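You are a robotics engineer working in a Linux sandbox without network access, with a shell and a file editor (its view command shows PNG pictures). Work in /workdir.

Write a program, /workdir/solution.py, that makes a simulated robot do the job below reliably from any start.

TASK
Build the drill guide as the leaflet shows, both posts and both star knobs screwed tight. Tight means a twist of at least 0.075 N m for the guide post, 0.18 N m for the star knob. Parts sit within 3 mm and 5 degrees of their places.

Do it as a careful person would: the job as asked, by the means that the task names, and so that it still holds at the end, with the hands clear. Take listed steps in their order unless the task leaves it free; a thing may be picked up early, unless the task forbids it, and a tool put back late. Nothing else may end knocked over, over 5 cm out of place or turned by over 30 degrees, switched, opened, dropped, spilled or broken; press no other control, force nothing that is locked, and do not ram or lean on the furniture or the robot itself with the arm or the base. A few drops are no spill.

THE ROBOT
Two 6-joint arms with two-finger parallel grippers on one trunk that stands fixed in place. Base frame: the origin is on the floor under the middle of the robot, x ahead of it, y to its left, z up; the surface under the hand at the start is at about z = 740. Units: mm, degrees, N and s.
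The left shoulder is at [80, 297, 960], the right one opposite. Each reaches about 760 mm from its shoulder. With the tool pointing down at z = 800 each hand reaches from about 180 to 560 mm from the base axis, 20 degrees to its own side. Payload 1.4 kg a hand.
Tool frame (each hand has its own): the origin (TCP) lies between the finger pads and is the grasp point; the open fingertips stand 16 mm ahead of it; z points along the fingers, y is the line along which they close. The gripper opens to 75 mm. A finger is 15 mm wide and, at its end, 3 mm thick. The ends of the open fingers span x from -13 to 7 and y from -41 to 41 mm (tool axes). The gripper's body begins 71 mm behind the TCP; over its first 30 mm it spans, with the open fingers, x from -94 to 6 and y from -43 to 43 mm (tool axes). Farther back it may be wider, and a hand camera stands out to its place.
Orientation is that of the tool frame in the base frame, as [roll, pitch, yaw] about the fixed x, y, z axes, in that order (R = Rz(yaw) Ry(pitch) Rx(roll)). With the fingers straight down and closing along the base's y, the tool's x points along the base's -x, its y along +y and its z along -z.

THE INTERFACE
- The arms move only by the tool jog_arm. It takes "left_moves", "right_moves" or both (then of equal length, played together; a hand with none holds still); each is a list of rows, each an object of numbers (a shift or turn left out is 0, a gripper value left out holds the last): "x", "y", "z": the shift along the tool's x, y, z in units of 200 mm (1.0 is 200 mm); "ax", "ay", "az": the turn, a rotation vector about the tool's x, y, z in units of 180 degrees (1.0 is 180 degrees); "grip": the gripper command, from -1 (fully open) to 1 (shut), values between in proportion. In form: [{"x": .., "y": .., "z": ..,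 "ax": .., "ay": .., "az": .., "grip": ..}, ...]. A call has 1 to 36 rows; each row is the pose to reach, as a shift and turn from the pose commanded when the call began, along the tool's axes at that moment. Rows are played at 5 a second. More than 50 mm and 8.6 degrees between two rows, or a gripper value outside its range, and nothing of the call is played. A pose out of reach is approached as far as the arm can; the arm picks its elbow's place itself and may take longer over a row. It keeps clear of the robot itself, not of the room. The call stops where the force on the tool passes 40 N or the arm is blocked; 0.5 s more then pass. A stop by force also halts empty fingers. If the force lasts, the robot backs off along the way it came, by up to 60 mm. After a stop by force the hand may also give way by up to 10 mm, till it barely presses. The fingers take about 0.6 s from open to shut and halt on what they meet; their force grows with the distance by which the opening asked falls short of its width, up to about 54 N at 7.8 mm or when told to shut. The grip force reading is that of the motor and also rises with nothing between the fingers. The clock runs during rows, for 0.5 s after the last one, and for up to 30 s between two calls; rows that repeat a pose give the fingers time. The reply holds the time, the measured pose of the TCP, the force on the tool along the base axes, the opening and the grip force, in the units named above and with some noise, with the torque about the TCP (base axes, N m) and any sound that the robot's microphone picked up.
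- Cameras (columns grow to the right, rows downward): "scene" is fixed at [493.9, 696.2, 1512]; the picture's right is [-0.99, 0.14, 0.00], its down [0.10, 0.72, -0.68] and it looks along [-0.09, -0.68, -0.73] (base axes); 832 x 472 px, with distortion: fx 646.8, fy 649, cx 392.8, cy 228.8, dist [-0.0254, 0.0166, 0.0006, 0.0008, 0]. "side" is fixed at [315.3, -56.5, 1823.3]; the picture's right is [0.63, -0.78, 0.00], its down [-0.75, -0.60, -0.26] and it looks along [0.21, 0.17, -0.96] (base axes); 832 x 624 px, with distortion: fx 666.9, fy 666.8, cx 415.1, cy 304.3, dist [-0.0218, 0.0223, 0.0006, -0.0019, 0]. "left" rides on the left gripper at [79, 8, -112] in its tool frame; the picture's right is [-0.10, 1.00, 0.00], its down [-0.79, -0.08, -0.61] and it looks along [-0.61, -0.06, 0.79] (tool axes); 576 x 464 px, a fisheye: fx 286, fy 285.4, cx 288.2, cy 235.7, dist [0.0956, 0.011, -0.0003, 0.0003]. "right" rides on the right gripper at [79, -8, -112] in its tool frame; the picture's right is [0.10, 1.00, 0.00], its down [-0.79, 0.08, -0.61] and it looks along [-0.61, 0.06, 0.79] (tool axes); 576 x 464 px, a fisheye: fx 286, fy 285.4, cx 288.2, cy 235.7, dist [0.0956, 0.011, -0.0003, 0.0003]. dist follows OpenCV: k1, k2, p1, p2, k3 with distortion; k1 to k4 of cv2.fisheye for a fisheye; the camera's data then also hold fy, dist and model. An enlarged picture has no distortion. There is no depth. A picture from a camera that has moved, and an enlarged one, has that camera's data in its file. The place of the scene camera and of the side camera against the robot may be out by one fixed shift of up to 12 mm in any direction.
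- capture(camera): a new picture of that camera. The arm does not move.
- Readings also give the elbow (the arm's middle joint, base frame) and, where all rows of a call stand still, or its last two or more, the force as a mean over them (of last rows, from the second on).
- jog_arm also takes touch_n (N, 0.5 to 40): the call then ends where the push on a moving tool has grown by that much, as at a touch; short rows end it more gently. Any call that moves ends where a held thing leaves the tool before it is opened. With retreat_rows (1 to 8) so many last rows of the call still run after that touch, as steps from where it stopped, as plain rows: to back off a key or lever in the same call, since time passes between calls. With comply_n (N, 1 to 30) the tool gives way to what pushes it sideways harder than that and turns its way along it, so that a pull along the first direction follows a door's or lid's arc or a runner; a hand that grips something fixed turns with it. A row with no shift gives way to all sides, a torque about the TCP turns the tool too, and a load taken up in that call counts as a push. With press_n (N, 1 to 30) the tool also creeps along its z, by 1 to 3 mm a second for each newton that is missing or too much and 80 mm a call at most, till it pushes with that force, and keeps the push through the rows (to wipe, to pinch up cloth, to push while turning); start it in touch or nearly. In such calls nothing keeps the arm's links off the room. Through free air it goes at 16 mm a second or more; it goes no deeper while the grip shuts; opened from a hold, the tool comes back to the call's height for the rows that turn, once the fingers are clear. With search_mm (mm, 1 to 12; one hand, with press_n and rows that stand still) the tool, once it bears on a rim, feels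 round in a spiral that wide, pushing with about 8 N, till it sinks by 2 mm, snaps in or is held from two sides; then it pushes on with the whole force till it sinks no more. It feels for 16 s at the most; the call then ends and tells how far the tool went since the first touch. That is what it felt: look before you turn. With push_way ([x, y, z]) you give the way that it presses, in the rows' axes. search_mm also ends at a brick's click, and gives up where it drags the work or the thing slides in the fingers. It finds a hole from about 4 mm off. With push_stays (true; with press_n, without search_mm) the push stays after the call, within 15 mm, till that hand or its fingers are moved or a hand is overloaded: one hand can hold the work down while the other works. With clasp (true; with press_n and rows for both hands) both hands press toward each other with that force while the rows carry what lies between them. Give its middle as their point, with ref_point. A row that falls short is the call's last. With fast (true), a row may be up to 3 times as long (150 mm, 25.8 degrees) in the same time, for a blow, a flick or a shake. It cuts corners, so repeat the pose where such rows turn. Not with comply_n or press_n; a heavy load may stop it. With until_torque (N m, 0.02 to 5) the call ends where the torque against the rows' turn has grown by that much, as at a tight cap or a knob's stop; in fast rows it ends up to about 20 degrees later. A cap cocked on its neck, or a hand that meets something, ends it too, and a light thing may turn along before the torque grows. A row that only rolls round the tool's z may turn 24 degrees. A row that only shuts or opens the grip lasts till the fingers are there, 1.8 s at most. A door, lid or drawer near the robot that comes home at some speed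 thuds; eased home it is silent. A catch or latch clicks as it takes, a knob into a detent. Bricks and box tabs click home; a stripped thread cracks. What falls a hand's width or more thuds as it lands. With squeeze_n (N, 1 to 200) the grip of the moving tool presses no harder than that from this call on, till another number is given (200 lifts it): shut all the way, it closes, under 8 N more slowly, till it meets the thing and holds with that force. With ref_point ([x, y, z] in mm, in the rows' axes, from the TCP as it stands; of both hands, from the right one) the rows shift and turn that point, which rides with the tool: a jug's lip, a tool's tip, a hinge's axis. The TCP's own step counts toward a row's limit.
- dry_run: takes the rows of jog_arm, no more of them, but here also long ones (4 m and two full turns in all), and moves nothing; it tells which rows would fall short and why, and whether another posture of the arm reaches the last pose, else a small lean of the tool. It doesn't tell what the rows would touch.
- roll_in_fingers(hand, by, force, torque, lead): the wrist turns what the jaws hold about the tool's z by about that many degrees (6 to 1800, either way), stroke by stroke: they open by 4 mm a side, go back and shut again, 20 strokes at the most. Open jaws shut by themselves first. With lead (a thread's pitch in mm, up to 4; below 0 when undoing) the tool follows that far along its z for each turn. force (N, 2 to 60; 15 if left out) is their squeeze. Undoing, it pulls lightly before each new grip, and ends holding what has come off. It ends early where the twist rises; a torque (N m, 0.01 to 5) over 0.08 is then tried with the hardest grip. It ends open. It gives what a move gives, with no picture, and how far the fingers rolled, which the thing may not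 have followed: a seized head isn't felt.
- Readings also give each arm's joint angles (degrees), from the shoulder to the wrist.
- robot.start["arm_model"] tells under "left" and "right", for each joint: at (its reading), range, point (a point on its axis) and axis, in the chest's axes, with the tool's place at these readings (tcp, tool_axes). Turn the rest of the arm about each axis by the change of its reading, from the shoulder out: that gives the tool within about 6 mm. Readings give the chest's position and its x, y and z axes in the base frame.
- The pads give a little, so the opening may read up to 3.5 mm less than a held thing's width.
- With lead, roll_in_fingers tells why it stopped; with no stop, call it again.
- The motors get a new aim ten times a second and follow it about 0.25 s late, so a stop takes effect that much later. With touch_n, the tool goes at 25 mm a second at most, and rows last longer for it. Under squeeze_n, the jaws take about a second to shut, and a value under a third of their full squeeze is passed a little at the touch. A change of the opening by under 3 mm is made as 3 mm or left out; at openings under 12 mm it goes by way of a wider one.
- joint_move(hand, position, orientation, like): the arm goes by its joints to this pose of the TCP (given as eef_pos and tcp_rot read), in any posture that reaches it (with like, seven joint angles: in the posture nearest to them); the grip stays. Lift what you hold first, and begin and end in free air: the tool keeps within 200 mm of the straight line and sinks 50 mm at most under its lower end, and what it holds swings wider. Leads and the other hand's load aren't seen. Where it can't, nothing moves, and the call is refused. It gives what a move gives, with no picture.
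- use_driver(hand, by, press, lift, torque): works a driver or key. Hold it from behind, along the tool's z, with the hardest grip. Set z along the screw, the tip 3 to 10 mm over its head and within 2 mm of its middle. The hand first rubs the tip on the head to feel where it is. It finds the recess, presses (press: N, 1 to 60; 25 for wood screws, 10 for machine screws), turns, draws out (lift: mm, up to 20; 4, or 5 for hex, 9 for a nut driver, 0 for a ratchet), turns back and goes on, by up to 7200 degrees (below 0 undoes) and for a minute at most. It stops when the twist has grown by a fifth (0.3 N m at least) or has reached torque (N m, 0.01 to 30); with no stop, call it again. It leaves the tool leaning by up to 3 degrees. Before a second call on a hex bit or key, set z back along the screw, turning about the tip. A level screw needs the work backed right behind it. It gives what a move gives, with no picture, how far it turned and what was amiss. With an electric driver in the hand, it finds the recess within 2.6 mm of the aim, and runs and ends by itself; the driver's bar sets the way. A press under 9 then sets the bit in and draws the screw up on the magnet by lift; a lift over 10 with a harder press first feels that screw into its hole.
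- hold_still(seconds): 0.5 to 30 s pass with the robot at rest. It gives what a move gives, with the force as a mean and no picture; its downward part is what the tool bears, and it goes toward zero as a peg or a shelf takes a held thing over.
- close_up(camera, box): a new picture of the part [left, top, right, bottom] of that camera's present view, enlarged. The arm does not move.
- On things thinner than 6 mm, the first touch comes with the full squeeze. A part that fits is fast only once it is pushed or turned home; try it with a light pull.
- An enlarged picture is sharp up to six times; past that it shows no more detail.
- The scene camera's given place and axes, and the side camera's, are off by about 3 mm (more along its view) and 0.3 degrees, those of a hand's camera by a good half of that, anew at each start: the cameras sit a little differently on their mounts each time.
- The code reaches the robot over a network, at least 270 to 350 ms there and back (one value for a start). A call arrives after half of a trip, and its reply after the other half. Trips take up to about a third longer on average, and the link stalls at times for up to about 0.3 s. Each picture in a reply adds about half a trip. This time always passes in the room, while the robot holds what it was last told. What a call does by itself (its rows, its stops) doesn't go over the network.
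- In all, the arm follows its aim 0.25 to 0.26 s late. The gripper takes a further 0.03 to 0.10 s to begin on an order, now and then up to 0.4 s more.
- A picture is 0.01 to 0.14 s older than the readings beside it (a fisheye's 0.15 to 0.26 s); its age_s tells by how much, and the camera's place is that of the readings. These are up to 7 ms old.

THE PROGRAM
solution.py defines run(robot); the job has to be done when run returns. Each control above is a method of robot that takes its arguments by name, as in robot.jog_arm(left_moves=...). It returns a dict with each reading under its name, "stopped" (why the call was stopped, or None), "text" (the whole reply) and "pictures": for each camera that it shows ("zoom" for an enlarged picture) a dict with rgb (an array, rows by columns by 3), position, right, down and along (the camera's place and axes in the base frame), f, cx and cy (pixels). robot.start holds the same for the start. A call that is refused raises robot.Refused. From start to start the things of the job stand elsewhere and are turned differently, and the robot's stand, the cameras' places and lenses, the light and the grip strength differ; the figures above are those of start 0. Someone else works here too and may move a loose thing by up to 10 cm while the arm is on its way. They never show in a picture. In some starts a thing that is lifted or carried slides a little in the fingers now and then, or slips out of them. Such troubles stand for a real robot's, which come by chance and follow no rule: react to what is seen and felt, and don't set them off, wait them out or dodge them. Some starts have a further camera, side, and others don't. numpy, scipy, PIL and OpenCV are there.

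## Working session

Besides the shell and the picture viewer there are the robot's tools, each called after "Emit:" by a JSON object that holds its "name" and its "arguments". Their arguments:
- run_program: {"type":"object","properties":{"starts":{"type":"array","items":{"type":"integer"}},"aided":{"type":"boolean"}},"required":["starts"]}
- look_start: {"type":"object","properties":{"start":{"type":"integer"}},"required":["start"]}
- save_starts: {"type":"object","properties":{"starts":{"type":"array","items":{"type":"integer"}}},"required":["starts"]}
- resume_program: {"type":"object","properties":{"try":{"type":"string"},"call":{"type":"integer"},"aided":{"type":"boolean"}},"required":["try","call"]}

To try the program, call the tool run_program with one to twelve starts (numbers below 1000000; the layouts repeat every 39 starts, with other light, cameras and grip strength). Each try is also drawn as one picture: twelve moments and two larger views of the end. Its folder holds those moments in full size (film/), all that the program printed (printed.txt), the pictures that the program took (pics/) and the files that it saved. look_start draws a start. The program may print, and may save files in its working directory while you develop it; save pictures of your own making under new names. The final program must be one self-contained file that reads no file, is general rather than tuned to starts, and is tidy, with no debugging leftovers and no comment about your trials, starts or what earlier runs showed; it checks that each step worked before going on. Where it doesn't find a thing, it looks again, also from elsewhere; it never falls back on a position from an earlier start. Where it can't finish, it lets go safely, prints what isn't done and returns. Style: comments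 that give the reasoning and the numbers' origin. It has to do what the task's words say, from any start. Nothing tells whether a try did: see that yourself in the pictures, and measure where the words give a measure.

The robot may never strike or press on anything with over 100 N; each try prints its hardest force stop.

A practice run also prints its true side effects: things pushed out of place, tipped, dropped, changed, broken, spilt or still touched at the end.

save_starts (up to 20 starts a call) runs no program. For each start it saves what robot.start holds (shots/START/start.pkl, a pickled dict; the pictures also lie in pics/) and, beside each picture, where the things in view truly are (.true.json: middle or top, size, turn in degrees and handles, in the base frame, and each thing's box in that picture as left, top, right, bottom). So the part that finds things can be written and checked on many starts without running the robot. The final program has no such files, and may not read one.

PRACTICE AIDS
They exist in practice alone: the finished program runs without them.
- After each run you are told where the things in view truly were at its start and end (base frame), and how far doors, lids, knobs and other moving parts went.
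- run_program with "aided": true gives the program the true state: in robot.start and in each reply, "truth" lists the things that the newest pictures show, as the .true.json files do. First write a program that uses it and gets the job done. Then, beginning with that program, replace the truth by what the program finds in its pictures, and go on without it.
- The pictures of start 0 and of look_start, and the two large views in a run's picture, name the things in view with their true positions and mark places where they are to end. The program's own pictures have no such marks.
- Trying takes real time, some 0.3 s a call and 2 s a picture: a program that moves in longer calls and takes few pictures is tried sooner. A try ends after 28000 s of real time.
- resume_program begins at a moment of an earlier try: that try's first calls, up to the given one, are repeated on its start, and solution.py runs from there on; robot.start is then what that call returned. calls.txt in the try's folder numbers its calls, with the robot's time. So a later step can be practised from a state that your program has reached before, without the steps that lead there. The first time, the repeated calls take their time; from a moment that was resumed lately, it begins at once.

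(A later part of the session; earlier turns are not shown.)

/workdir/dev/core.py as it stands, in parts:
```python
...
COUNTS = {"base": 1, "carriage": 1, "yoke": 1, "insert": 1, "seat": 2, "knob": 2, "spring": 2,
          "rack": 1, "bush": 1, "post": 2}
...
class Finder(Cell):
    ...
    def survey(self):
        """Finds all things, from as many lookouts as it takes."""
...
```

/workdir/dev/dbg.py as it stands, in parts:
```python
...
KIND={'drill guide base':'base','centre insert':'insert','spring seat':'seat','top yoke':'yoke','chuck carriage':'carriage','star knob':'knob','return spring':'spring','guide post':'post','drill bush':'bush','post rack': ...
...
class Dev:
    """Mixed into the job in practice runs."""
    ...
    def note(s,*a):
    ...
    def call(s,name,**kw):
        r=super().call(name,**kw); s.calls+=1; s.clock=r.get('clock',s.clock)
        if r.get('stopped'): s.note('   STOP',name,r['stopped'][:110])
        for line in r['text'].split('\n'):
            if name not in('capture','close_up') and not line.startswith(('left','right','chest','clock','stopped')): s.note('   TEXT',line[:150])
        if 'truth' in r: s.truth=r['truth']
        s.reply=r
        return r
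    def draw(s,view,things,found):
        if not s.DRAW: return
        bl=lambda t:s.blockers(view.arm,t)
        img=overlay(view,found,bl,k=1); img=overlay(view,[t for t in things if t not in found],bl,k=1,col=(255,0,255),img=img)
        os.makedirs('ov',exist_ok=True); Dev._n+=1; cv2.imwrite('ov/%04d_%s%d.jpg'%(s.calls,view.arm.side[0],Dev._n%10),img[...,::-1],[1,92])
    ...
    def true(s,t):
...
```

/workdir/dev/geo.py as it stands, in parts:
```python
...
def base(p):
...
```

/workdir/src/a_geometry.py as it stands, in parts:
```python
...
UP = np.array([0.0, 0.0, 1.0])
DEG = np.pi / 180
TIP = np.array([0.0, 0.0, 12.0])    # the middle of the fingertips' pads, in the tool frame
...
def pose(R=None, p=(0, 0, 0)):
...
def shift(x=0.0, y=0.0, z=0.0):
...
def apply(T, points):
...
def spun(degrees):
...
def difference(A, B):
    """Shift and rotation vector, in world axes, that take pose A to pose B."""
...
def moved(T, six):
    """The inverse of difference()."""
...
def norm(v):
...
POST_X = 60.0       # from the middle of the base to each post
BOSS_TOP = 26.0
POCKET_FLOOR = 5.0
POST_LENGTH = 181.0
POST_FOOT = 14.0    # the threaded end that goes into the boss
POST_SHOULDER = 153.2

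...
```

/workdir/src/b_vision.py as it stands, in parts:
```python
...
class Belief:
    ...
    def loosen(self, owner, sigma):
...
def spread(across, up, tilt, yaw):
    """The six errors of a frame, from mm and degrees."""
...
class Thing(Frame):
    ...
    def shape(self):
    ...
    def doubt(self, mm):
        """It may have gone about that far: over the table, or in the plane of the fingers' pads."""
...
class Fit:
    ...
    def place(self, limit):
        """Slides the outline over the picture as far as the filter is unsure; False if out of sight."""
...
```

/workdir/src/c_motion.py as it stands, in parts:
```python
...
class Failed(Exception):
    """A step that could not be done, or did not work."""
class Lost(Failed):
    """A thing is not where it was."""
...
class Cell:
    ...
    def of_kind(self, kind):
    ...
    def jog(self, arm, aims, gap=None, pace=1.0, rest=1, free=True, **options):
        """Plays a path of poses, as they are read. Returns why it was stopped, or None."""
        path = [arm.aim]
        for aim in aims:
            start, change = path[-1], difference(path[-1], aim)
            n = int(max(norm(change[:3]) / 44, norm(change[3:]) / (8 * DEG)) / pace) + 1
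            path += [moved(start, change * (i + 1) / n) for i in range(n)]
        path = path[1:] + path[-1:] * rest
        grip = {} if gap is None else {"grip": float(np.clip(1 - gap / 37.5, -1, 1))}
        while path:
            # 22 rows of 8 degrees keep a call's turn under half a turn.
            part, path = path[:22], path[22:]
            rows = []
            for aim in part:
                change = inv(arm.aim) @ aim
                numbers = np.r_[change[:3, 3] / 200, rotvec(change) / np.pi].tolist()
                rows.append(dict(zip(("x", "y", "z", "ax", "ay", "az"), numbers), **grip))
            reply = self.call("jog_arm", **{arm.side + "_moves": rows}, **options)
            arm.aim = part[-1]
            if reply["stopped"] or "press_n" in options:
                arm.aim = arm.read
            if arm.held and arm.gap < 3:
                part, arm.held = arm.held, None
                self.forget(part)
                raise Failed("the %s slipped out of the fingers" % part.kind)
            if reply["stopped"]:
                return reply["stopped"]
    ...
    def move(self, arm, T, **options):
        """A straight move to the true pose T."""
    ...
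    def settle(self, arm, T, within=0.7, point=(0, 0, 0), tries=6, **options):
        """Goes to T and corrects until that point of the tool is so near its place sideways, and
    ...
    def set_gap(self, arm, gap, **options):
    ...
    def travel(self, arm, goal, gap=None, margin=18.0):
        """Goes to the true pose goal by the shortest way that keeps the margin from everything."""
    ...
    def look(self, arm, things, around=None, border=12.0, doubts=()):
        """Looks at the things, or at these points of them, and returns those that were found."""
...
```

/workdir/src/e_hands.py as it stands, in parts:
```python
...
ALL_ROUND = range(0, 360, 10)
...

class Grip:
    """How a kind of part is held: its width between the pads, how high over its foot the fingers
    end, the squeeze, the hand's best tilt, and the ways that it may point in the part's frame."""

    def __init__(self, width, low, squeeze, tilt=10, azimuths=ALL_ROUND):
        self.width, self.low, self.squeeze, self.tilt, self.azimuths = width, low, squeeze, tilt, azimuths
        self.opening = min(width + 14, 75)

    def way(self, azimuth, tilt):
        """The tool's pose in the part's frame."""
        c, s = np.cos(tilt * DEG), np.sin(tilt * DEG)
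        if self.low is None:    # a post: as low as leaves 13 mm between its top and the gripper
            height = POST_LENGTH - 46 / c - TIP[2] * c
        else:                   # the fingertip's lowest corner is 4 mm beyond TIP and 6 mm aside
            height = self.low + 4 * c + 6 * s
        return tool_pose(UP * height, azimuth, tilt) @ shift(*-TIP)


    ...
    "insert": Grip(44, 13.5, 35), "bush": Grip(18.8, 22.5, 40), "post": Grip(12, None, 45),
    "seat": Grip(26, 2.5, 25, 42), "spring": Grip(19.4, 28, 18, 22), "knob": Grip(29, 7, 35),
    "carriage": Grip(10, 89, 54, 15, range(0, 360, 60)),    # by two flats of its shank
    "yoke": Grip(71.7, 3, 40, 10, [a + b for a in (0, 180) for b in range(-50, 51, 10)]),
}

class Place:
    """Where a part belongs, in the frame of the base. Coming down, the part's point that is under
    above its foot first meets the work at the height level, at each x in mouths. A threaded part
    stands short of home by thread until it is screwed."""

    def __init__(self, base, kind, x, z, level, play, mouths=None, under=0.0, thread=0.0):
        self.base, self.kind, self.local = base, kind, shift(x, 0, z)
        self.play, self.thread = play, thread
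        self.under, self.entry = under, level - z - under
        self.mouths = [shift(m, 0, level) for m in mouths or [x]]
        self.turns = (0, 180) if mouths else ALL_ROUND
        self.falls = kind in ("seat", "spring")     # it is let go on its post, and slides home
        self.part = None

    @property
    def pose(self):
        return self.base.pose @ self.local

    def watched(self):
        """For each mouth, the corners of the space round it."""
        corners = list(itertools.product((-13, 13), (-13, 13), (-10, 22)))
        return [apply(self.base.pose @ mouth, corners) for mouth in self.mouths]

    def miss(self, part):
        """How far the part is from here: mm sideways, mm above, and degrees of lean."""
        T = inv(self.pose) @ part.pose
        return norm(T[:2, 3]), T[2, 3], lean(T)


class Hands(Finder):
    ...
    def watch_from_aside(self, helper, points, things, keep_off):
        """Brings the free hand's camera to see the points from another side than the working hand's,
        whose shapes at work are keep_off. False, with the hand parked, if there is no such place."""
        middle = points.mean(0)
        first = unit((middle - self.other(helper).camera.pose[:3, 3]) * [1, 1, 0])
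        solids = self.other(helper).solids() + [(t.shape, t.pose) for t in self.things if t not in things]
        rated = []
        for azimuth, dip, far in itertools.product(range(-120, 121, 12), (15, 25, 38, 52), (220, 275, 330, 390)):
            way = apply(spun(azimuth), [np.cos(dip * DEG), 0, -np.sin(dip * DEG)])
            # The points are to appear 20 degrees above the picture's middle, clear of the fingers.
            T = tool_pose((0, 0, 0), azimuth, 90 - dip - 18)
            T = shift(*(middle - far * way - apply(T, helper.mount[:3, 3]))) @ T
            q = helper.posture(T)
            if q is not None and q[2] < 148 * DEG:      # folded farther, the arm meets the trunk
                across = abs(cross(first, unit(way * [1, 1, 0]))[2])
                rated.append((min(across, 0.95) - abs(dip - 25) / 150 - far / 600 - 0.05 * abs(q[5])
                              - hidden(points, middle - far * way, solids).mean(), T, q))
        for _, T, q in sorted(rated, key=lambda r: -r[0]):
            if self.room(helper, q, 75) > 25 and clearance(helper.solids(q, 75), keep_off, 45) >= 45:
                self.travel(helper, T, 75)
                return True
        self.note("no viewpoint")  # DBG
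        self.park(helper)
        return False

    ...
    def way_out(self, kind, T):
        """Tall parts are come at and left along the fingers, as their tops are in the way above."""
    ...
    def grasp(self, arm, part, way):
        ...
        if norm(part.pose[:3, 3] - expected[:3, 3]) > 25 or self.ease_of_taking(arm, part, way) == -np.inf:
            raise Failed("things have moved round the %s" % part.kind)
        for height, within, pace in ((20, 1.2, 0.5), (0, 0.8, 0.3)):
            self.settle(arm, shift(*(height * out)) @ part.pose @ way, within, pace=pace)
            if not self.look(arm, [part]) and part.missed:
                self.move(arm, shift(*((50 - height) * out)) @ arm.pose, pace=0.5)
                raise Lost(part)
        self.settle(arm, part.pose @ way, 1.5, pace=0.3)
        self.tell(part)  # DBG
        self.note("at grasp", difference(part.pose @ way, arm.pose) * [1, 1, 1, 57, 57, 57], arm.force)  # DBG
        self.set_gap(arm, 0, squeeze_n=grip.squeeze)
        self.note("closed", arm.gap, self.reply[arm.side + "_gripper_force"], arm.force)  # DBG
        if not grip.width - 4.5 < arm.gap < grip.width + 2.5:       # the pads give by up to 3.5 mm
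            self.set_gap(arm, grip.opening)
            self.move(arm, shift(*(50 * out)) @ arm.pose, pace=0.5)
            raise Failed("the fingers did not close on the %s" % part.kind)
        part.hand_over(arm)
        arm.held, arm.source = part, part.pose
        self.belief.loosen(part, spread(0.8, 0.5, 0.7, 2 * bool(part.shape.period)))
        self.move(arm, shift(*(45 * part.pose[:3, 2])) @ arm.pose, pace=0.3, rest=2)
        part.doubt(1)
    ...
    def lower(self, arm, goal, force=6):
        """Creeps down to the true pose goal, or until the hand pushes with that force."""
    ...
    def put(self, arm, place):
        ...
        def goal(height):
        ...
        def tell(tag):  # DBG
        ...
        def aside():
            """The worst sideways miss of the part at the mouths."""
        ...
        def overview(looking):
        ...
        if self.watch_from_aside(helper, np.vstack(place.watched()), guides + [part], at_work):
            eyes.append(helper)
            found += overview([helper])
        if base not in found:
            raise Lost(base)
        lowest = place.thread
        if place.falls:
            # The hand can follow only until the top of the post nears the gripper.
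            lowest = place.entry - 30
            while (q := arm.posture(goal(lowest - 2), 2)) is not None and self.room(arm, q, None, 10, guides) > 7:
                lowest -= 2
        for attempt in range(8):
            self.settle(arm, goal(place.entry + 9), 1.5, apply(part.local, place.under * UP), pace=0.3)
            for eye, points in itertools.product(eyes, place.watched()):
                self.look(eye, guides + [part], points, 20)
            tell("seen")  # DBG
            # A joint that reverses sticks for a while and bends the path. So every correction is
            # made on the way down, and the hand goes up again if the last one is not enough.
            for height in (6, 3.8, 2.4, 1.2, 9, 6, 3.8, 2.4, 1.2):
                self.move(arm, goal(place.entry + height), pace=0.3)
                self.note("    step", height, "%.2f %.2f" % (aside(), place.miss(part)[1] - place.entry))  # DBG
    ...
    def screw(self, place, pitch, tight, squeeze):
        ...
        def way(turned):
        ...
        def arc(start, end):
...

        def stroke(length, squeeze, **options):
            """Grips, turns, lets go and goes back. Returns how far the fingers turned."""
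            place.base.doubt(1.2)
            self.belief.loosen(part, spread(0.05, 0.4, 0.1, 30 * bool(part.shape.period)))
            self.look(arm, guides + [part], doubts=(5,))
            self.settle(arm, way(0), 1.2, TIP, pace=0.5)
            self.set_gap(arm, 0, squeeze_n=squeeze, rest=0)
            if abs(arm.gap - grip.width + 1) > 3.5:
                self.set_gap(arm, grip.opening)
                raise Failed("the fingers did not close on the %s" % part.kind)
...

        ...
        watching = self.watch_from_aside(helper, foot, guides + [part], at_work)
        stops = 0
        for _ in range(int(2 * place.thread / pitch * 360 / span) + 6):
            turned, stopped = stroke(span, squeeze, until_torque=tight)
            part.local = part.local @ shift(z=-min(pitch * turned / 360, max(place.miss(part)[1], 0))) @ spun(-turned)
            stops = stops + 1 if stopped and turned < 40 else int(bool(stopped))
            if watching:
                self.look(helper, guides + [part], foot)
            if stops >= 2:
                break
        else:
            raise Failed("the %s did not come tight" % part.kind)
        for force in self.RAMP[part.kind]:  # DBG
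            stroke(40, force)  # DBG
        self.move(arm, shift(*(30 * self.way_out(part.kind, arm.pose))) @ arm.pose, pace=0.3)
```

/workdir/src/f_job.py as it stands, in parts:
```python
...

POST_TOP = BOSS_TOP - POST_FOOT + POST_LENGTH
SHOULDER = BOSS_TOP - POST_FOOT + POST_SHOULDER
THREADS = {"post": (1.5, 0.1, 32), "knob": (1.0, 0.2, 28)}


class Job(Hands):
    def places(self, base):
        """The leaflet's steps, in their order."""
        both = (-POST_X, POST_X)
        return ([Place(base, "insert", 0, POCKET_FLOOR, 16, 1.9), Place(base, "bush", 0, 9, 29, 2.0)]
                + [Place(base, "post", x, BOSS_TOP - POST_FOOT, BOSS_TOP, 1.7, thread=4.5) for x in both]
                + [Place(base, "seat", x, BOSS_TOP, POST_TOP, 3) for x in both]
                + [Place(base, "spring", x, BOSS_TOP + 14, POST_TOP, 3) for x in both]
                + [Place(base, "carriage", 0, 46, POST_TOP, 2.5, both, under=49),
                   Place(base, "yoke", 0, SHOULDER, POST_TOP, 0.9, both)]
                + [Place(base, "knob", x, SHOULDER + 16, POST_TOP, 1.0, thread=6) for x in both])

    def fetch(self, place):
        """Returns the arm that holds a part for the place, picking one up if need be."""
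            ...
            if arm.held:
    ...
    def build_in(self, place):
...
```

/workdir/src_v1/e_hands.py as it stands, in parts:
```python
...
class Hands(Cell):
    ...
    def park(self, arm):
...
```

View /workdir/runs/025_start5/film.png

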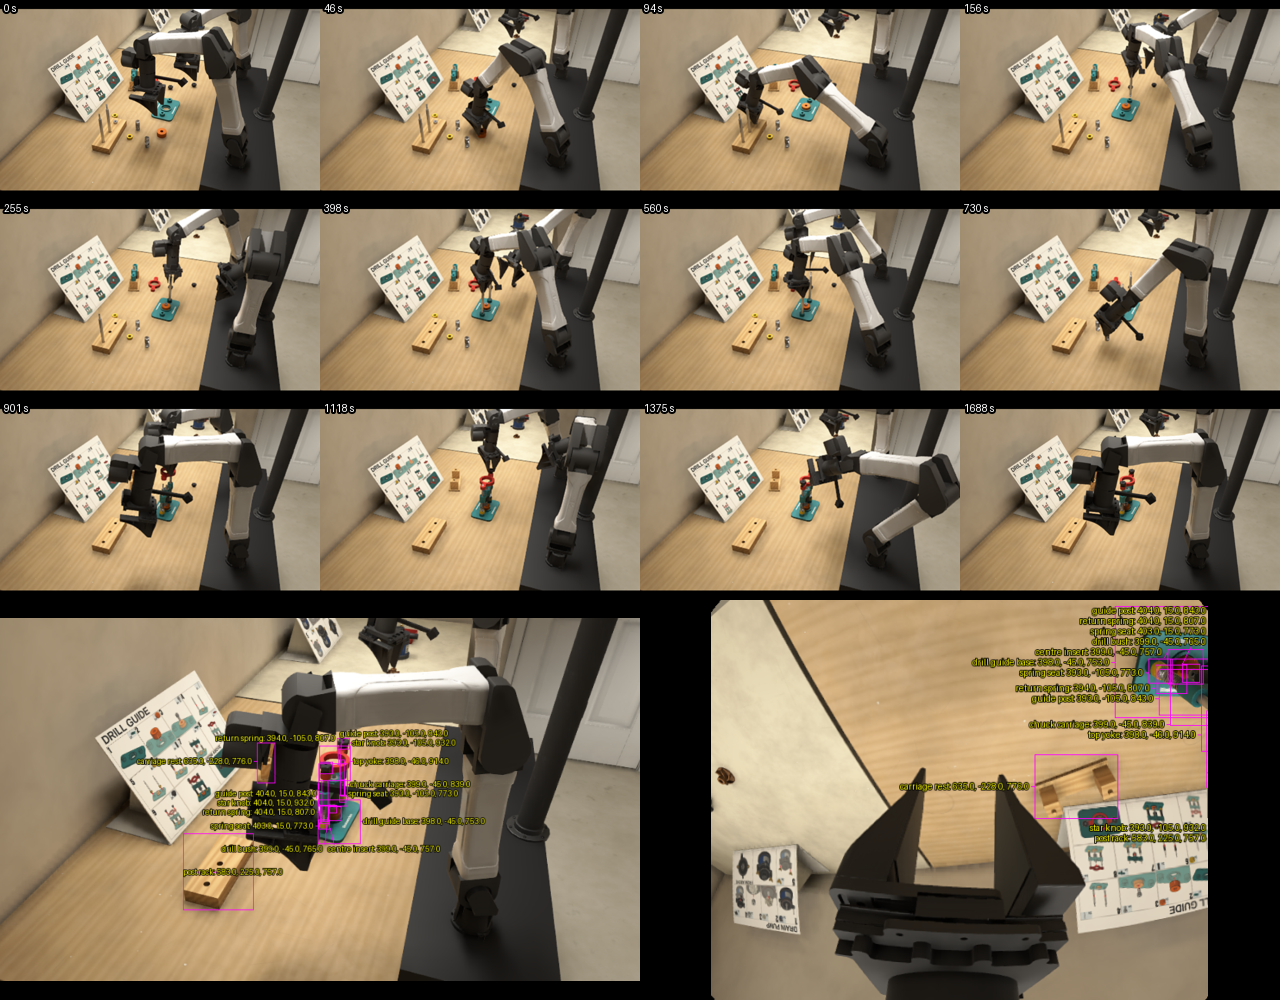

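```bash
cd /workdir && cat > lg.sh <<'EOF'
#!/bin/bash
# lg.sh run from to [width] [extra pattern to drop]
grep -v -E "fit |travel|finger [0-9]|try |believed|after|step|guess|STOP.*torque grew${5:+|$5}" /workdir/runs/$1*/log.txt | sed -E 's/np.float64//g; s/ +/ /g; s/\[ /[/g; s/ \]/]/g' | awk -v a=${2:-0} -v b=${3:-99999} '$1>=a && $1<=b' | cut -c1-${4:-150}
EOF
./lg.sh 025_start5 420 2000 150 "at grasp|closed|seen|lower"
```

```text
434 730 lifted 18.7 [0.34 -0.48 -2.4] [1.18 -0.2 0.01 0.2 1.37 0.04]
443 746 hover [0.42 -0.2 156.41] [0.06 -0.08 0.18] F [1.1 -2. 0.3] gap 18.7
445 755 down [0.23 -2.68 39.91] [-0.96 0.01 0.01] F [0.26 -0.29 2.34] gap 18.4
447 755 checked [-0.17 -1.51 40.4] [-2.91 -0.03 0.05] F [0.26 -0.29 2.34] gap 18.4
451 760 released True [0.94 0.17 0.17]
451 760 ===== spring real 651
451 760 plan spring left -0.38 (20, 290)
463 779 lifted 18.7 [0.15 0.27 -2.22] [-0.42 -0.03 -1.01 0.53 1.16 -0.14]
474 795 hover [-0.11 0.08 155.67] [0.07 0.09 0.18] F [0. 0.8 1.4] gap 18.7
476 803 down [0.77 0.04 54.8] [0.08 -0.01 0.22] F [0.19 -0.13 1.94] gap 18.7
478 803 checked [-0.05 -0.1 55.04] [-1.3 -0.34 0.3] F [0.19 -0.13 1.94] gap 18.7
482 808 released True [0.32 0.62 0.47]
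482 808 ===== carriage real 688
482 808 plan carriage right -5.4 (36, 300)
500 830 lifted 10.4 [-8.24 0.23 -5.2] [-0.93 -0.58 0.39 0.4 -0.67 -0.09]
513 848 hover [-0.65 0.49 100.25] [0.1 0.08 0.07] F [2. 0.9 -2.4] gap 10.4
514 853 down [1.55 -2.63 68.3] [-0.61 -0.23 -0.2] F [-0.81 -0.75 0.96] gap 10.4
516 853 checked [0.14 -2.6 69.49] [-0.08 -0.34 -0.47] F [-0.81 -0.75 0.96] gap 10.4
525 864 hover [-1.18 -0.48 100.95] [-0.21 0.2 -0.08] F [0. 0.5 -1.8] gap 10.4
527 873 down [-1.14 -0.13 -1.66] [0.2 0.5 -0.25] F [-1.28 -0.71 0.67] gap 10.4
529 873 checked [0.21 -0.12 -1.62] [-0.1 0.12 -0.03] F [-1.28 -0.71 0.67] gap 10.4
533 878 released True [0.13 -1.92 0.26]
533 878 ===== yoke real 757
533 878 plan yoke right -1.3 (10, -50)
546 897 lifted 69.8 [0.52 0.06 -2.08] [-0.1 -0.05 -0. 0.45 -0.43 0.13]
565 924 hover [-0.76 0.11 29.07] [0.04 0.23 -0.13] F [0.1 0.2 -0.6] gap 69.8
566 927 down [-0.21 0.19 1.29] [0.03 0.11 -0.11] F [3.07 2.46 1.45] gap 69.8
568 927 checked [-0.12 -0.88 1.72] [0.05 0.12 0.01] F [3.07 2.46 1.45] gap 69.8
572 932 released True [0.29 1.62 0.17]
572 932 ===== knob real 813
572 932 plan knob right -0.15 (10, 280)
584 952 FAILED knob the fingers did not close on the knob
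584 952 plan knob right -0.14 (10, 280)
596 967 FAILED knob the fingers did not close on the knob
596 967 plan knob right -0.14 (10, 270)
608 981 FAILED knob the fingers did not close on the knob
608 981 plan knob right -0.2 (10, 260)
619 994 FAILED knob the fingers did not close on the knob
619 994 plan knob right -0.2 (10, 260)
632 1007 lifted 24.5 [1.91 -0.62 -1.5] [-0.22 1.04 -0.76 -0.15 0.03 0.22]
643 1025 hover [-0.45 0.2 13.51] [0.06 -0.02 0.13] F [0.9 1.1 -0.1] gap 24.5
644 1027 down [-0.09 0.1 6.45] [-0.13 -0.01 0.13] F [1.72 0.75 4.37] gap 24.5
646 1027 checked [0.48 0.65 7.52] [0.12 0.07 -0.14] F [1.72 0.75 4.37] gap 24.5
650 1032 released True [0.42 7.61 0.21]
650 1032 sweep right 10 110 160
659 1057 stroke 28 159 False 0.09 dz -1.7 gap 24.5 left 7.79 [396, -105] z928 t0 y-109 [399, -45] z740 t0 y-93
665 1072 stroke 28 159 False 0.1 dz -2.4 gap 27.4 left 7.02 [395, -105] z927 t0 y91 [399, -45] z740 t0 y-93
671 1087 stroke 28 159 False 0.06 dz -2.5 gap 27.4 left 6.58 [396, -105] z927 t0 y-67 [399, -45] z740 t0 y-93
677 1103 stroke 28 159 False 0.11 dz -2.3 gap 24.5 left 6.03 [396, -105] z926 t0 y131 [399, -45] z740 t0 y-93
683 1118 stroke 28 159 False 0.08 dz -2.7 gap 27.4 left 5.44 [396, -105] z926 t0 y-29 [399, -45] z740 t0 y-93
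689 1133 stroke 28 159 False 0.12 dz -2.4 gap 27.4 left 5.07 [396, -105] z925 t0 y175 [399, -45] z740 t0 y-93
695 1148 stroke 28 159 False 0.08 dz -2.1 gap 24.5 left 4.61 [396, -105] z925 t0 y11 [399, -45] z740 t0 y-93
701 1162 stroke 28 159 False 0.11 dz -2.6 gap 27.4 left 4.13 [396, -105] z924 t0 y-149 [399, -45] z740 t0 y-93
707 1177 stroke 28 159 False 0.02 dz -2.5 gap 27.4 left 3.60 [395, -105] z924 t0 y54 [399, -45] z740 t0 y-93
713 1192 stroke 28 159 False 0.11 dz -2.2 gap 24.5 left 3.10 [396, -105] z924 t0 y-109 [399, -45] z740 t0 y-93
719 1207 stroke 28 159 False 0.1 dz -2.4 gap 27.7 left 3.03 [396, -104] z923 t0 y91 [399, -45] z740 t0 y-93
725 1222 stroke 28 159 False 0.07 dz -2.1 gap 27.4 left 2.30 [395, -105] z923 t0 y-66 [399, -45] z740 t0 y-93
731 1239 stroke 28 159 False 0.1 dz -2.7 gap 24.5 left 1.76 [396, -105] z922 t0 y132 [399, -45] z740 t0 y-93
737 1254 stroke 28 101 True -0.06 dz -1.0 gap 27.4 left 1.32 [395, -105] z922 t0 y29 [399, -45] z740 t0 y-93
744 1265 stroke 28 22 True -0.16 dz -1.1 gap 24.5 left 1.12 [396, -105] z922 t0 y27 [399, -45] z740 t0 y-93
749 1274 stroke 12 38 False 0.23 dz -5.8 gap 26.6 left 1.07 [395, -105] z922 t0 y22 [399, -45] z740 t0 y-93
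755 1283 stroke 18 38 False 0.41 dz -4.1 gap 25.6 left 1.31 [395, -105] z922 t0 y20 [399, -45] z740 t0 y-93
760 1291 stroke 25 38 False 0.42 dz -2.7 gap 24.8 left 1.39 [395, -105] z922 t0 y16 [399, -45] z740 t0 y-93
765 1299 stroke 32 37 False 0.28 dz -2.6 gap 24.5 left 1.34 [395, -105] z922 t0 y15 [399, -45] z740 t0 y-93
771 1309 stroke 40 38 False 0.34 dz -3.4 gap 24.5 left 1.24 [395, -105] z922 t0 y14 [399, -45] z740 t0 y-93
776 1316 stroke 54 40 False -0.11 dz -2.7 gap 24.8 left 1.62 [395, -105] z922 t0 y4 [399, -45] z740 t0 y-93
778 1321 ===== knob real 1374
778 1321 plan knob right -0.77 (20, 230)
792 1345 lifted 27.4 [-0.81 -0.22 -1.58] [0.4 -0.1 -0.12 0.42 -0.16 -0.66]
803 1362 hover [-0.29 -0.03 13.14] [0.28 -0.07 0.12] F [-3.1 -2. -0.3] gap 27.4
804 1364 down [-1.48 -0.91 7.84] [-0.3 0.49 0.02] F [1.38 1.09 5.06] gap 27.4
806 1364 checked [-0.71 -0.62 7.27] [0.56 -0.19 0.32] F [1.38 1.09 5.06] gap 27.4
810 1369 released True [0.8 7.38 0.28]
810 1369 sweep left 36 40 160
812 1380 no viewpoint
816 1391 stroke 28 159 False 0.06 dz -2.3 gap 24.5 left 7.25 [403, 15] z928 t0 y-119 [399, -45] z740 t0 y-93
821 1407 stroke 28 159 False 0.08 dz -2.3 gap 27.7 left 6.95 [403, 15] z927 t0 y81 [399, -45] z740 t0 y-94
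826 1424 stroke 28 159 False 0.11 dz -4.2 gap 24.8 left 6.50 [403, 15] z927 t0 y-59 [399, -45] z740 t0 y-94
831 1439 stroke 28 159 False 0.09 dz -2.5 gap 27.4 left 6.17 [403, 15] z926 t0 y141 [399, -45] z740 t0 y-94
838 1458 stroke 28 160 False 0.05 dz -3.9 gap 24.8 left 5.75 [403, 15] z926 t0 y0 [399, -45] z740 t0 y-94
843 1473 stroke 28 159 False 0.09 dz -2.8 gap 27.0 left 5.30 [403, 15] z925 t0 y-165 [399, -45] z740 t0 y-94
848 1488 stroke 28 159 False 0.09 dz -2.5 gap 28.1 left 4.86 [403, 15] z925 t0 y39 [399, -45] z740 t0 y-94
853 1504 stroke 28 159 False 0.05 dz -2.4 gap 24.5 left 4.41 [403, 15] z925 t0 y-119 [400, -45] z740 t0 y-94
858 1520 stroke 28 159 False 0.11 dz -2.4 gap 27.7 left 3.96 [404, 15] z924 t0 y81 [400, -45] z740 t0 y-94
864 1538 stroke 28 159 False 0.09 dz -3.8 gap 24.8 left 3.42 [404, 15] z924 t0 y-59 [400, -45] z740 t0 y-94
869 1552 stroke 28 159 False 0.1 dz -2.7 gap 27.4 left 3.07 [404, 15] z923 t0 y141 [400, -45] z740 t0 y-94
874 1568 stroke 28 159 False 0.05 dz -4.2 gap 24.8 left 2.61 [404, 15] z923 t0 y1 [400, -45] z740 t0 y-94
879 1584 stroke 28 159 False 0.07 dz -2.7 gap 27.7 left 2.15 [404, 15] z922 t0 y-159 [400, -45] z740 t0 y-94
886 1603 stroke 28 159 False 0.07 dz -4.4 gap 24.8 left 1.77 [404, 15] z922 t0 y62 [400, -45] z740 t0 y-94
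891 1614 stroke 28 46 True -0.01 dz -1.3 gap 27.7 left 1.39 [404, 15] z922 t0 y14 [400, -45] z740 t0 y-94
895 1622 stroke 28 32 True -0.1 dz -2.2 gap 24.5 left 1.38 [404, 15] z922 t0 y8 [400, -45] z740 t0 y-94
899 1629 stroke 12 39 False 0.15 dz -6.3 gap 24.8 left 1.32 [404, 15] z922 t0 y3 [400, -45] z740 t0 y-94
906 1640 stroke 18 39 False 0.04 dz -6.3 gap 24.8 left 1.55 [404, 15] z922 t0 y3 [400, -45] z740 t0 y-94
911 1648 stroke 25 38 False 0.3 dz -3.1 gap 24.5 left 1.32 [404, 15] z922 t0 y2 [400, -45] z740 t0 y-94
918 1659 stroke 32 39 False 0.05 dz -3.6 gap 24.5 left 1.51 [404, 15] z922 t0 y0 [400, -45] z740 t0 y-94
924 1670 stroke 40 40 False -0.06 dz -3.7 gap 24.8 left 1.29 [404, 15] z922 t0 y-3 [400, -45] z740 t0 y-94
931 1680 stroke 54 38 False 0.53 dz -3.1 gap 27.7 left 1.21 [404, 15] z922 t0 y-25 [398, -45] z740 t0 y-95
934 1688 real 1997
```

```bash
cd /workdir && for d in runs/025_start0 runs/025_start5; do ls -l --time-style=full-iso $d/ov | sed -n '2p;$p' | awk '{print $7,$9}'; done; nproc; grep -E -A1 "stroke.*True" runs/025_start5/log.txt | cut -c1-130; grep "carriage believed" runs/025_start5/log.txt | tail -3; ./lg.sh 025_start0 25 2000 150 "at grasp|closed|seen|lower|lifted|stroke (12|22|45|54)"
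```

```text
03:29:29.802739013 0003_r1.jpg
03:35:49.552132809 0265_l9.jpg
03:29:29.977145113 0003_r1.jpg
04:02:15.995364369 0926_l7.jpg
2
189   299 stroke 32 134 True -0.04 dz -1.5 gap 11.2 left 1.09 [395, -106] z752 t0 y-34 [398, -46] z740 t0 y-93
190   303    after [395, -106] z752 t0 y-34
--
194   308 stroke 32 7 True -0.06 dz -0.3 gap 11.2 left 0.62 [395, -106] z752 t0 y-37 [398, -46] z740 t0 y-93
195   309    after [395, -106] z752 t0 y-37
--
312   541 stroke 32 132 True -0.15 dz -1.3 gap 11.2 left 0.90 [402, 15] z752 t0 y-34 [398, -45] z740 t0 y-93
313   546    after [402, 15] z752 t0 y-34
--
317   550 stroke 32 5 True -0.08 dz -0.4 gap 11.2 left 0.59 [402, 15] z752 t0 y-42 [399, -45] z740 t0 y-93
318   552    after [402, 15] z752 t0 y-42
--
737  1254 stroke 28 101 True -0.06 dz -1.0 gap 27.4 left 1.32 [395, -105] z922 t0 y29 [399, -45] z740 t0 y-93
738  1258    after [395, -105] z922 t0 y29
--
744  1265 stroke 28 22 True -0.16 dz -1.1 gap 24.5 left 1.12 [396, -105] z922 t0 y27 [399, -45] z740 t0 y-93
745  1267    after [395, -105] z922 t0 y27
--
891  1614 stroke 28 46 True -0.01 dz -1.3 gap 27.7 left 1.39 [404, 15] z922 t0 y14 [400, -45] z740 t0 y-94
892  1617    after [404, 15] z922 t0 y14
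--
895  1622 stroke 28 32 True -0.1 dz -2.2 gap 24.5 left 1.38 [404, 15] z922 t0 y8 [400, -45] z740 t0 y-94
896  1624    after [404, 15] z922 t0 y8
525   864    carriage believed [390.14 -43.18 939.03] foot 887.0 lean 0.3 true [400. -45. 942.] [890. 994.] 0 -93.0
529   873    carriage believed [390.81 -42.74 836.46] foot 784.5 lean 0.2 true [400. -44. 839.] [787. 891.] 1 -93.0
533   878    carriage believed [390.22 -43.38 836.16] foot 784.2 lean 0.2 true [399. -44. 839.] [787. 891.] 0 -93.0
 26 23 ===== insert real 33
 26 23 plan insert left -0.95 (20, 280)
 54 63 hover [0.43 0.25 13.39] [0.1 -0. 0.03] F [-7.2 5.3 0.8] gap 42.9
 55 66 down [0.18 -0.26 -0.64] [0.17 0.11 0.09] F [-1.6 1.1 4.45] gap 42.9
 57 66 checked [0.56 0.17 0.4] [0.85 0.28 0.33] F [-1.6 1.1 4.45] gap 42.9
 61 70 released True [0.61 0.07 0.58]
 61 70 ===== bush real 74
 61 70 plan bush left -12.37 (44, 90)
 86 108 hover [0.3 0.13 21.71] [0.24 -0.01 0.13] F [-0.4 0.7 1.1] gap 17.8
 87 111 down [0.42 1.57 0.52] [0.57 -0. 0.13] F [-2.13 1.51 5.4] gap 17.8
 89 111 checked [-0.38 1.38 0.86] [0.54 0.08 0.17] F [-2.13 1.51 5.4] gap 17.8
 93 116 released True [0.46 0.4 0.94]
 93 116 ===== post real 117
 93 116 plan post left -8.27 (44, 80)
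122 159 hover [0.43 1.6 15.45] [0.34 0.03 -0.03] F [2.3 -2.1 0.4] gap 11.2
123 161 down [1.19 0.72 4.91] [0.33 -0.11 -0.17] F [-1.82 1.72 5.03] gap 11.2
125 161 checked [-0.23 -0.07 5.53] [-0.02 0.08 -0.24] F [-1.82 1.72 5.03] gap 11.2
129 166 released True [0.22 6.01 0.28]
129 166 sweep right 10 110 160
137 191 stroke 32 160 False 0.06 dz -3.5 gap 11.2 left 5.68 [466, -56] z756 t0 y173 [474, 3] z740 t0 y-98
145 210 stroke 32 160 False 0.06 dz -3.8 gap 11.1 left 4.97 [466, -56] z755 t0 y11 [474, 3] z740 t0 y-98
151 225 stroke 32 160 False 0.04 dz -3.1 gap 11.2 left 4.21 [466, -56] z755 t0 y-149 [474, 3] z740 t0 y-98
157 243 stroke 32 160 False 0.07 dz -2.9 gap 11.2 left 3.57 [465, -56] z754 t0 y52 [474, 3] z740 t0 y-98
163 260 stroke 32 160 False 0.05 dz -2.9 gap 11.2 left 2.78 [466, -56] z753 t0 y-107 [474, 3] z740 t0 y-98
169 277 stroke 32 160 False 0.08 dz -3.0 gap 11.2 left 2.15 [466, -56] z753 t0 y95 [474, 3] z740 t0 y-98
175 293 stroke 32 118 True -0.13 dz -1.8 gap 11.2 left 1.56 [466, -57] z752 t0 y-19 [474, 3] z740 t0 y-98
181 304 stroke 32 8 True -0.09 dz -0.5 gap 11.4 left 0.99 [466, -57] z752 t0 y-24 [474, 3] z740 t0 y-98
196 328 stroke 32 39 False 0.16 dz -2.7 gap 11.2 left 1.08 [466, -57] z752 t0 y-28 [474, 3] z740 t0 y-98
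213 356 ===== post real 306
213 356 plan post left -8.04 (36, 90)
244 403 hover [0.58 0.37 16.26] [0.06 0.07 -0.2] F [0.3 0.2 0.4] gap 11.2
245 405 down [0.12 0.53 4.34] [0.17 0.07 -0.1] F [-0.89 0.95 4.45] gap 11.2
247 405 checked [-0.18 -0.12 5.14] [-0.38 -0.19 0.21] F [-0.89 0.95 4.45] gap 11.2
251 410 released True [0.3 5.03 0.1]
251 410 sweep left 20 50 150
261 446 stroke 32 150 False 0.0 dz -3.2 gap 11.4 left 5.21 [484, 62] z756 t0 y-179 [475, 3] z740 t0 y-98
```

```bash
cd /workdir && python3 - <<'EOF'
def sub(path, old, new, count=1):
    s=open(path).read()
    assert old in s, (path, old[:60])
    open(path,'w').write(s.replace(old,new,count))
def between(path,a,b,new):
    s=open(path).read(); i=s.index(a); j=s.index(b,i) if b else len(s)
    open(path,'w').write(s[:i]+new+s[j:])
between('src/c_motion.py','        path = [arm.aim]\n        for aim in aims:','            rows = []\n','''        grip = {} if gap is None else {"grip": float(np.clip(1 - gap / 37.5, -1, 1))}
        aims = list(aims)
        while aims:
            # A call has 36 rows at the most, and a rotation vector tells of less than half a turn.
            path = [arm.aim]
            while aims and len(path) + rest <= 36 and norm(difference(arm.aim, path[-1])[3:]) < 168 * DEG:
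                change = difference(path[-1], aims[0])
                n = int(max(norm(change[:3]) / 46, norm(change[3:]) / (8.4 * DEG)) / pace) + 1
                path.append(moved(path[-1], change / n) if n > 1 else aims.pop(0))
''')
sub('src/c_motion.py','''            for aim in part:
                change''','''            for aim in path[1:] + path[-1:] * (0 if aims else rest):
                change''')
sub('src/c_motion.py','arm.aim = part[-1]','arm.aim = path[-1]')
sub('src/a_geometry.py','POST_SHOULDER = 153.2','POST_SHOULDER = 153.6')

between('src/e_hands.py','class Grip:','    def way(self','''class Grip:
    """How a kind of part is held: its width between the pads, how high over its foot the fingers
    end, the squeeze, the hand's best tilt, and the ways that it may point in the part's frame."""

    def __init__(self, width, low, squeeze, tilt=10, azimuths=ALL_ROUND, lobes=0):
        self.width, self.low, self.squeeze, self.tilt, self.azimuths = width, low, squeeze, tilt, azimuths
        self.lobes = lobes      # how much wider it is from corner to corner
        self.opening = min(width + lobes + 14, 75)

    def holds(self, gap):
        """Whether fingers that stopped at this gap are on the part. The pads give by up to 3.5 mm."""
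        return self.width - 4 < gap < self.width + self.lobes + 2

''')
sub('src/e_hands.py','''"seat": Grip(26, 2.5, 25, 42), "spring": Grip(19.4, 28, 18, 22), "knob": Grip(29, 7, 35),
''','''"seat": Grip(26, 2.5, 25, 42), "spring": Grip(19.4, 28, 18, 22),
    "knob": Grip(25.5, 7, 35, 10, [a + b for a in range(0, 360, 60) for b in (0, 10, 50)], lobes=4),
''')
sub('src/e_hands.py','''        if not grip.width - 4.5 < arm.gap < grip.width + 2.5:       # the pads give by up to 3.5 mm''','''        if not grip.holds(arm.gap):''')
between('src/e_hands.py','class Place:','    @property\n    def pose','''class Place:
    """Where a part belongs, in the frame of the base. Coming down, the part has to pass narrow gates:
    each is the height of a rim in the work, and the play that the part has there. They stand at
    each x in mouths, and meet the part at under above its foot. A threaded part stands short of
    home by thread until it is screwed."""

    def __init__(self, base, kind, x, z, gates, mouths=None, under=0.0, thread=0.0):
        self.base, self.kind, self.local = base, kind, shift(x, 0, z)
        self.under, self.thread = under, thread
        self.gates = [(level - z - under, play) for level, play in gates]
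        self.entry = self.gates[0][0]
        self.mouths = [shift(m, 0, gates[0][0]) for m in mouths or [x]]
        self.turns = (0, 180) if mouths else ALL_ROUND
        self.falls = kind in ("seat", "spring")     # it is let go on its post, and slides home
        self.part = None

''')
between('src/e_hands.py','        for attempt in range(8):\n','        self.tell(part)  # DBG\n        arm.held = None','''        gates, stuck = list(place.gates), 0
        while gates:
            gate, play = gates[0]
            self.settle(arm, goal(gate + 9), 1.5, apply(part.local, place.under * UP), pace=0.3)
            if gate == place.entry:
                for eye, points in itertools.product(eyes, place.watched()):
                    self.look(eye, guides + [part], points, 20)
            tell("seen")  # DBG
            # A joint that reverses sticks for a while and bends the path. So every correction is
            # made on the way down, and the hand goes up again if the last one is not enough.
            for height in (6, 3.8, 2.4, 1.2, 9, 6, 3.8, 2.4, 1.2):
                self.move(arm, goal(gate + height), pace=0.3)
                self.note("    step", height, "%.2f %.2f" % (aside(), place.miss(part)[1] - gate))  # DBG
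                if place.miss(part)[1] < gate + 3.5 and aside() < play / 2:
                    break
            tell("hover")  # DBG
            self.tell(part)  # DBG
            self.lower(arm, goal(gates[1][0] + 14 if gates[1:] else lowest - 8 * (not place.falls)))
            tell("down")  # DBG
            if gates[1:] and place.miss(part)[1] < gate - 8:
                gates.pop(0)
                continue
            base.doubt(1 + aside() / 2)
            part.doubt(1)
            found = overview(eyes)
            tell("checked")  # DBG
            off, above, _ = place.miss(part)
            if base in found and above < lowest + (10 if place.falls else 3) and off < 4:
                break
            stuck += 1
            if base not in found or off > 4 or stuck > 7:
                self.move(arm, shift(z=max(place.entry + 22 - above, 0)) @ arm.pose, pace=0.3)
                raise Failed("the %s would not go in" % part.kind) if base in found else Lost(base)
            self.note("  STUCK", above)  # DBG
            self.move(arm, shift(z=max(gate + 12 - above, 0)) @ arm.pose, pace=0.3)
            base.doubt(0.7)
            part.doubt(0.7)
''')
sub('src/e_hands.py','lowest = place.entry - 30\n','lowest = place.gates[-1][0] - 6\n')
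between('src/e_hands.py','        def stroke(length','        self.park(helper)\n        self.travel(arm, shift(*(30','''        def stroke(length, **options):
            """Grips, turns, lets go and goes back. Returns how far it turned before a stop, or None."""
            place.base.doubt(1.2)
            self.belief.loosen(part, spread(0.05, 0.4, 0.1, 30 * bool(part.shape.period)))
            self.look(arm, guides + [part], doubts=(5,))
            self.settle(arm, way(0), 1.2, TIP, pace=0.5)
            self.set_gap(arm, 0, squeeze_n=squeeze, rest=0)
            if not grip.holds(arm.gap):
                self.set_gap(arm, grip.opening)
                raise Failed("the fingers did not close on the %s" % part.kind)
            before = arm.pose
            stopped = self.jog(arm, arc(0, length), rest=0, press_n=8, push_way=(-arm.read[2, :3]).tolist(), **options)
            turned = -difference(before, arm.pose)[5] / DEG
            self.note("stroke", squeeze, "%.0f" % turned, bool(stopped), self.reply[arm.side + "_wrist_torque"][2], "dz %.1f" % (arm.pose[2, 3] - before[2, 3]), "gap", arm.gap, "left %.2f" % place.miss(part)[1], self.true(part), self.true(place.base))  # DBG
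            self.jog(arm, [arm.aim] + arc(turned, 0), grip.opening, rest=0)
            part.local = part.local @ shift(z=-np.clip(place.miss(part)[1], 0, pitch * turned / 360)) @ spun(-turned)
            return turned if stopped else None

''')
between('src/e_hands.py','        stops = 0\n',None,'''        stops = 0
        for _ in range(int(2 * place.thread / pitch * 360 / span) + 6):
            turned = stroke(span, until_torque=tight)
            stops = 0 if turned is None else stops + 1 if turned < 45 else 1
            if stops and watching:
                self.look(helper, guides + [part], foot)
            if stops >= 2:
                break
        else:
            raise Failed("the %s did not come tight" % part.kind)
        for _ in range(2):
            stroke(min(span, 65 if grip.lobes else 40))
        self.move(arm, shift(*(30 * self.way_out(part.kind, arm.pose))) @ arm.pose, pace=0.3)
        self.note("screwed", np.array(place.miss(part)), self.true(part))  # DBG
''')
between('src/f_job.py','POST_TOP =','    def fetch','''POST_TOP = BOSS_TOP - POST_FOOT + POST_LENGTH
SHOULDER = BOSS_TOP - POST_FOOT + POST_SHOULDER
THREADS = {"post": (1.5, 0.1, 40), "knob": (1.0, 0.2, 24)}


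class Job(Hands):
    def places(self, base):
        """The leaflet's steps, in their order."""
        both = (-POST_X, POST_X)
        return ([Place(base, "insert", 0, POCKET_FLOOR, [(16, 1.9)]), Place(base, "bush", 0, 9, [(29, 2.0)])]
                + [Place(base, "post", x, BOSS_TOP - POST_FOOT, [(BOSS_TOP, 1.7)], thread=4.8) for x in both]
                + [Place(base, "seat", x, BOSS_TOP, [(POST_TOP, 4), (SHOULDER, 2.7)]) for x in both]
                + [Place(base, "spring", x, BOSS_TOP + 14, [(POST_TOP, 4), (SHOULDER, 2.5)]) for x in both]
                + [Place(base, "carriage", 0, 46, [(POST_TOP, 3.5), (SHOULDER, 1.5)], both, under=49),
                   Place(base, "yoke", 0, SHOULDER + 0.7, [(POST_TOP, 0.9)], both)]
                + [Place(base, "knob", x, SHOULDER + 16.7, [(POST_TOP, 1.0)], thread=6.3) for x in both])

''')
EOF
cat > dev/x9.py <<'EOF'
from dbg import *
import traceback
class J(Dev,Job): pass
def run(robot):
    s=J(robot); s.truth=robot.start.get('truth',{}); t0=time.time()
    try:
        s.survey()
        for p in s.places(s.of_kind('base')[0]):
            s.note('=====',p.kind,'real %.0f cpu %.0f'%(time.time()-t0,time.process_time())); s.build_in(p)
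        for a in s.arms: s.park(a)
    except Failed as e: s.note('GAVE UP',e)
    except Exception: s.note('CRASH',traceback.format_exc())
    s.note('real %.0f cpu %.0f'%(time.time()-t0,time.process_time()))
EOF
python3 - <<'EOF'
s=open('/workdir/dev/dbg.py').read()
s=s.replace("""        if 'truth' in r: s.truth=r['truth']
""","""        if 'truth' in r:
            s.truth=r['truth']; s.watch_truth()
""")
s=s.replace("""    def draw(s,view""","""    _last={}
    def watch_truth(s):
        # logs things that moved or tipped while no hand held their kind
        for kind in set(KIND.values()):
            now=[x for x in s.truth if KIND.get(x['name'])==kind]
            old=Dev._last.setdefault(kind,[])
            held=any(a.held and a.held.kind==kind for a in s.arms)
            for x in now:
                c=np.array(x['centre'])
                near=[o for o in old if norm(np.array(o['centre'])-c)<4 and abs((o.get('tilt') or 0)-(x.get('tilt') or 0))<8]
                if not near:
                    if not held and len(old)>=COUNTS.get(kind,1): s.note('   TRUTH moved',kind,x['centre'],'tilt',x.get('tilt'),'yaw',x['yaw'])
                    old.append(x)
                else: near[0].update(x) if held else None
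    def draw(s,view""")
open('/workdir/dev/dbg.py','w').write(s)
EOF
./build.sh; df -h /workdir | tail -1; du -sh runs/025_start5; free -g | head -2
```

```text
/dev/vda        252G  2.6G   79G   4% /
166M	runs/025_start5
               total        used        free      shared  buff/cache   available
Mem:               3           0           3           0           0           3
```

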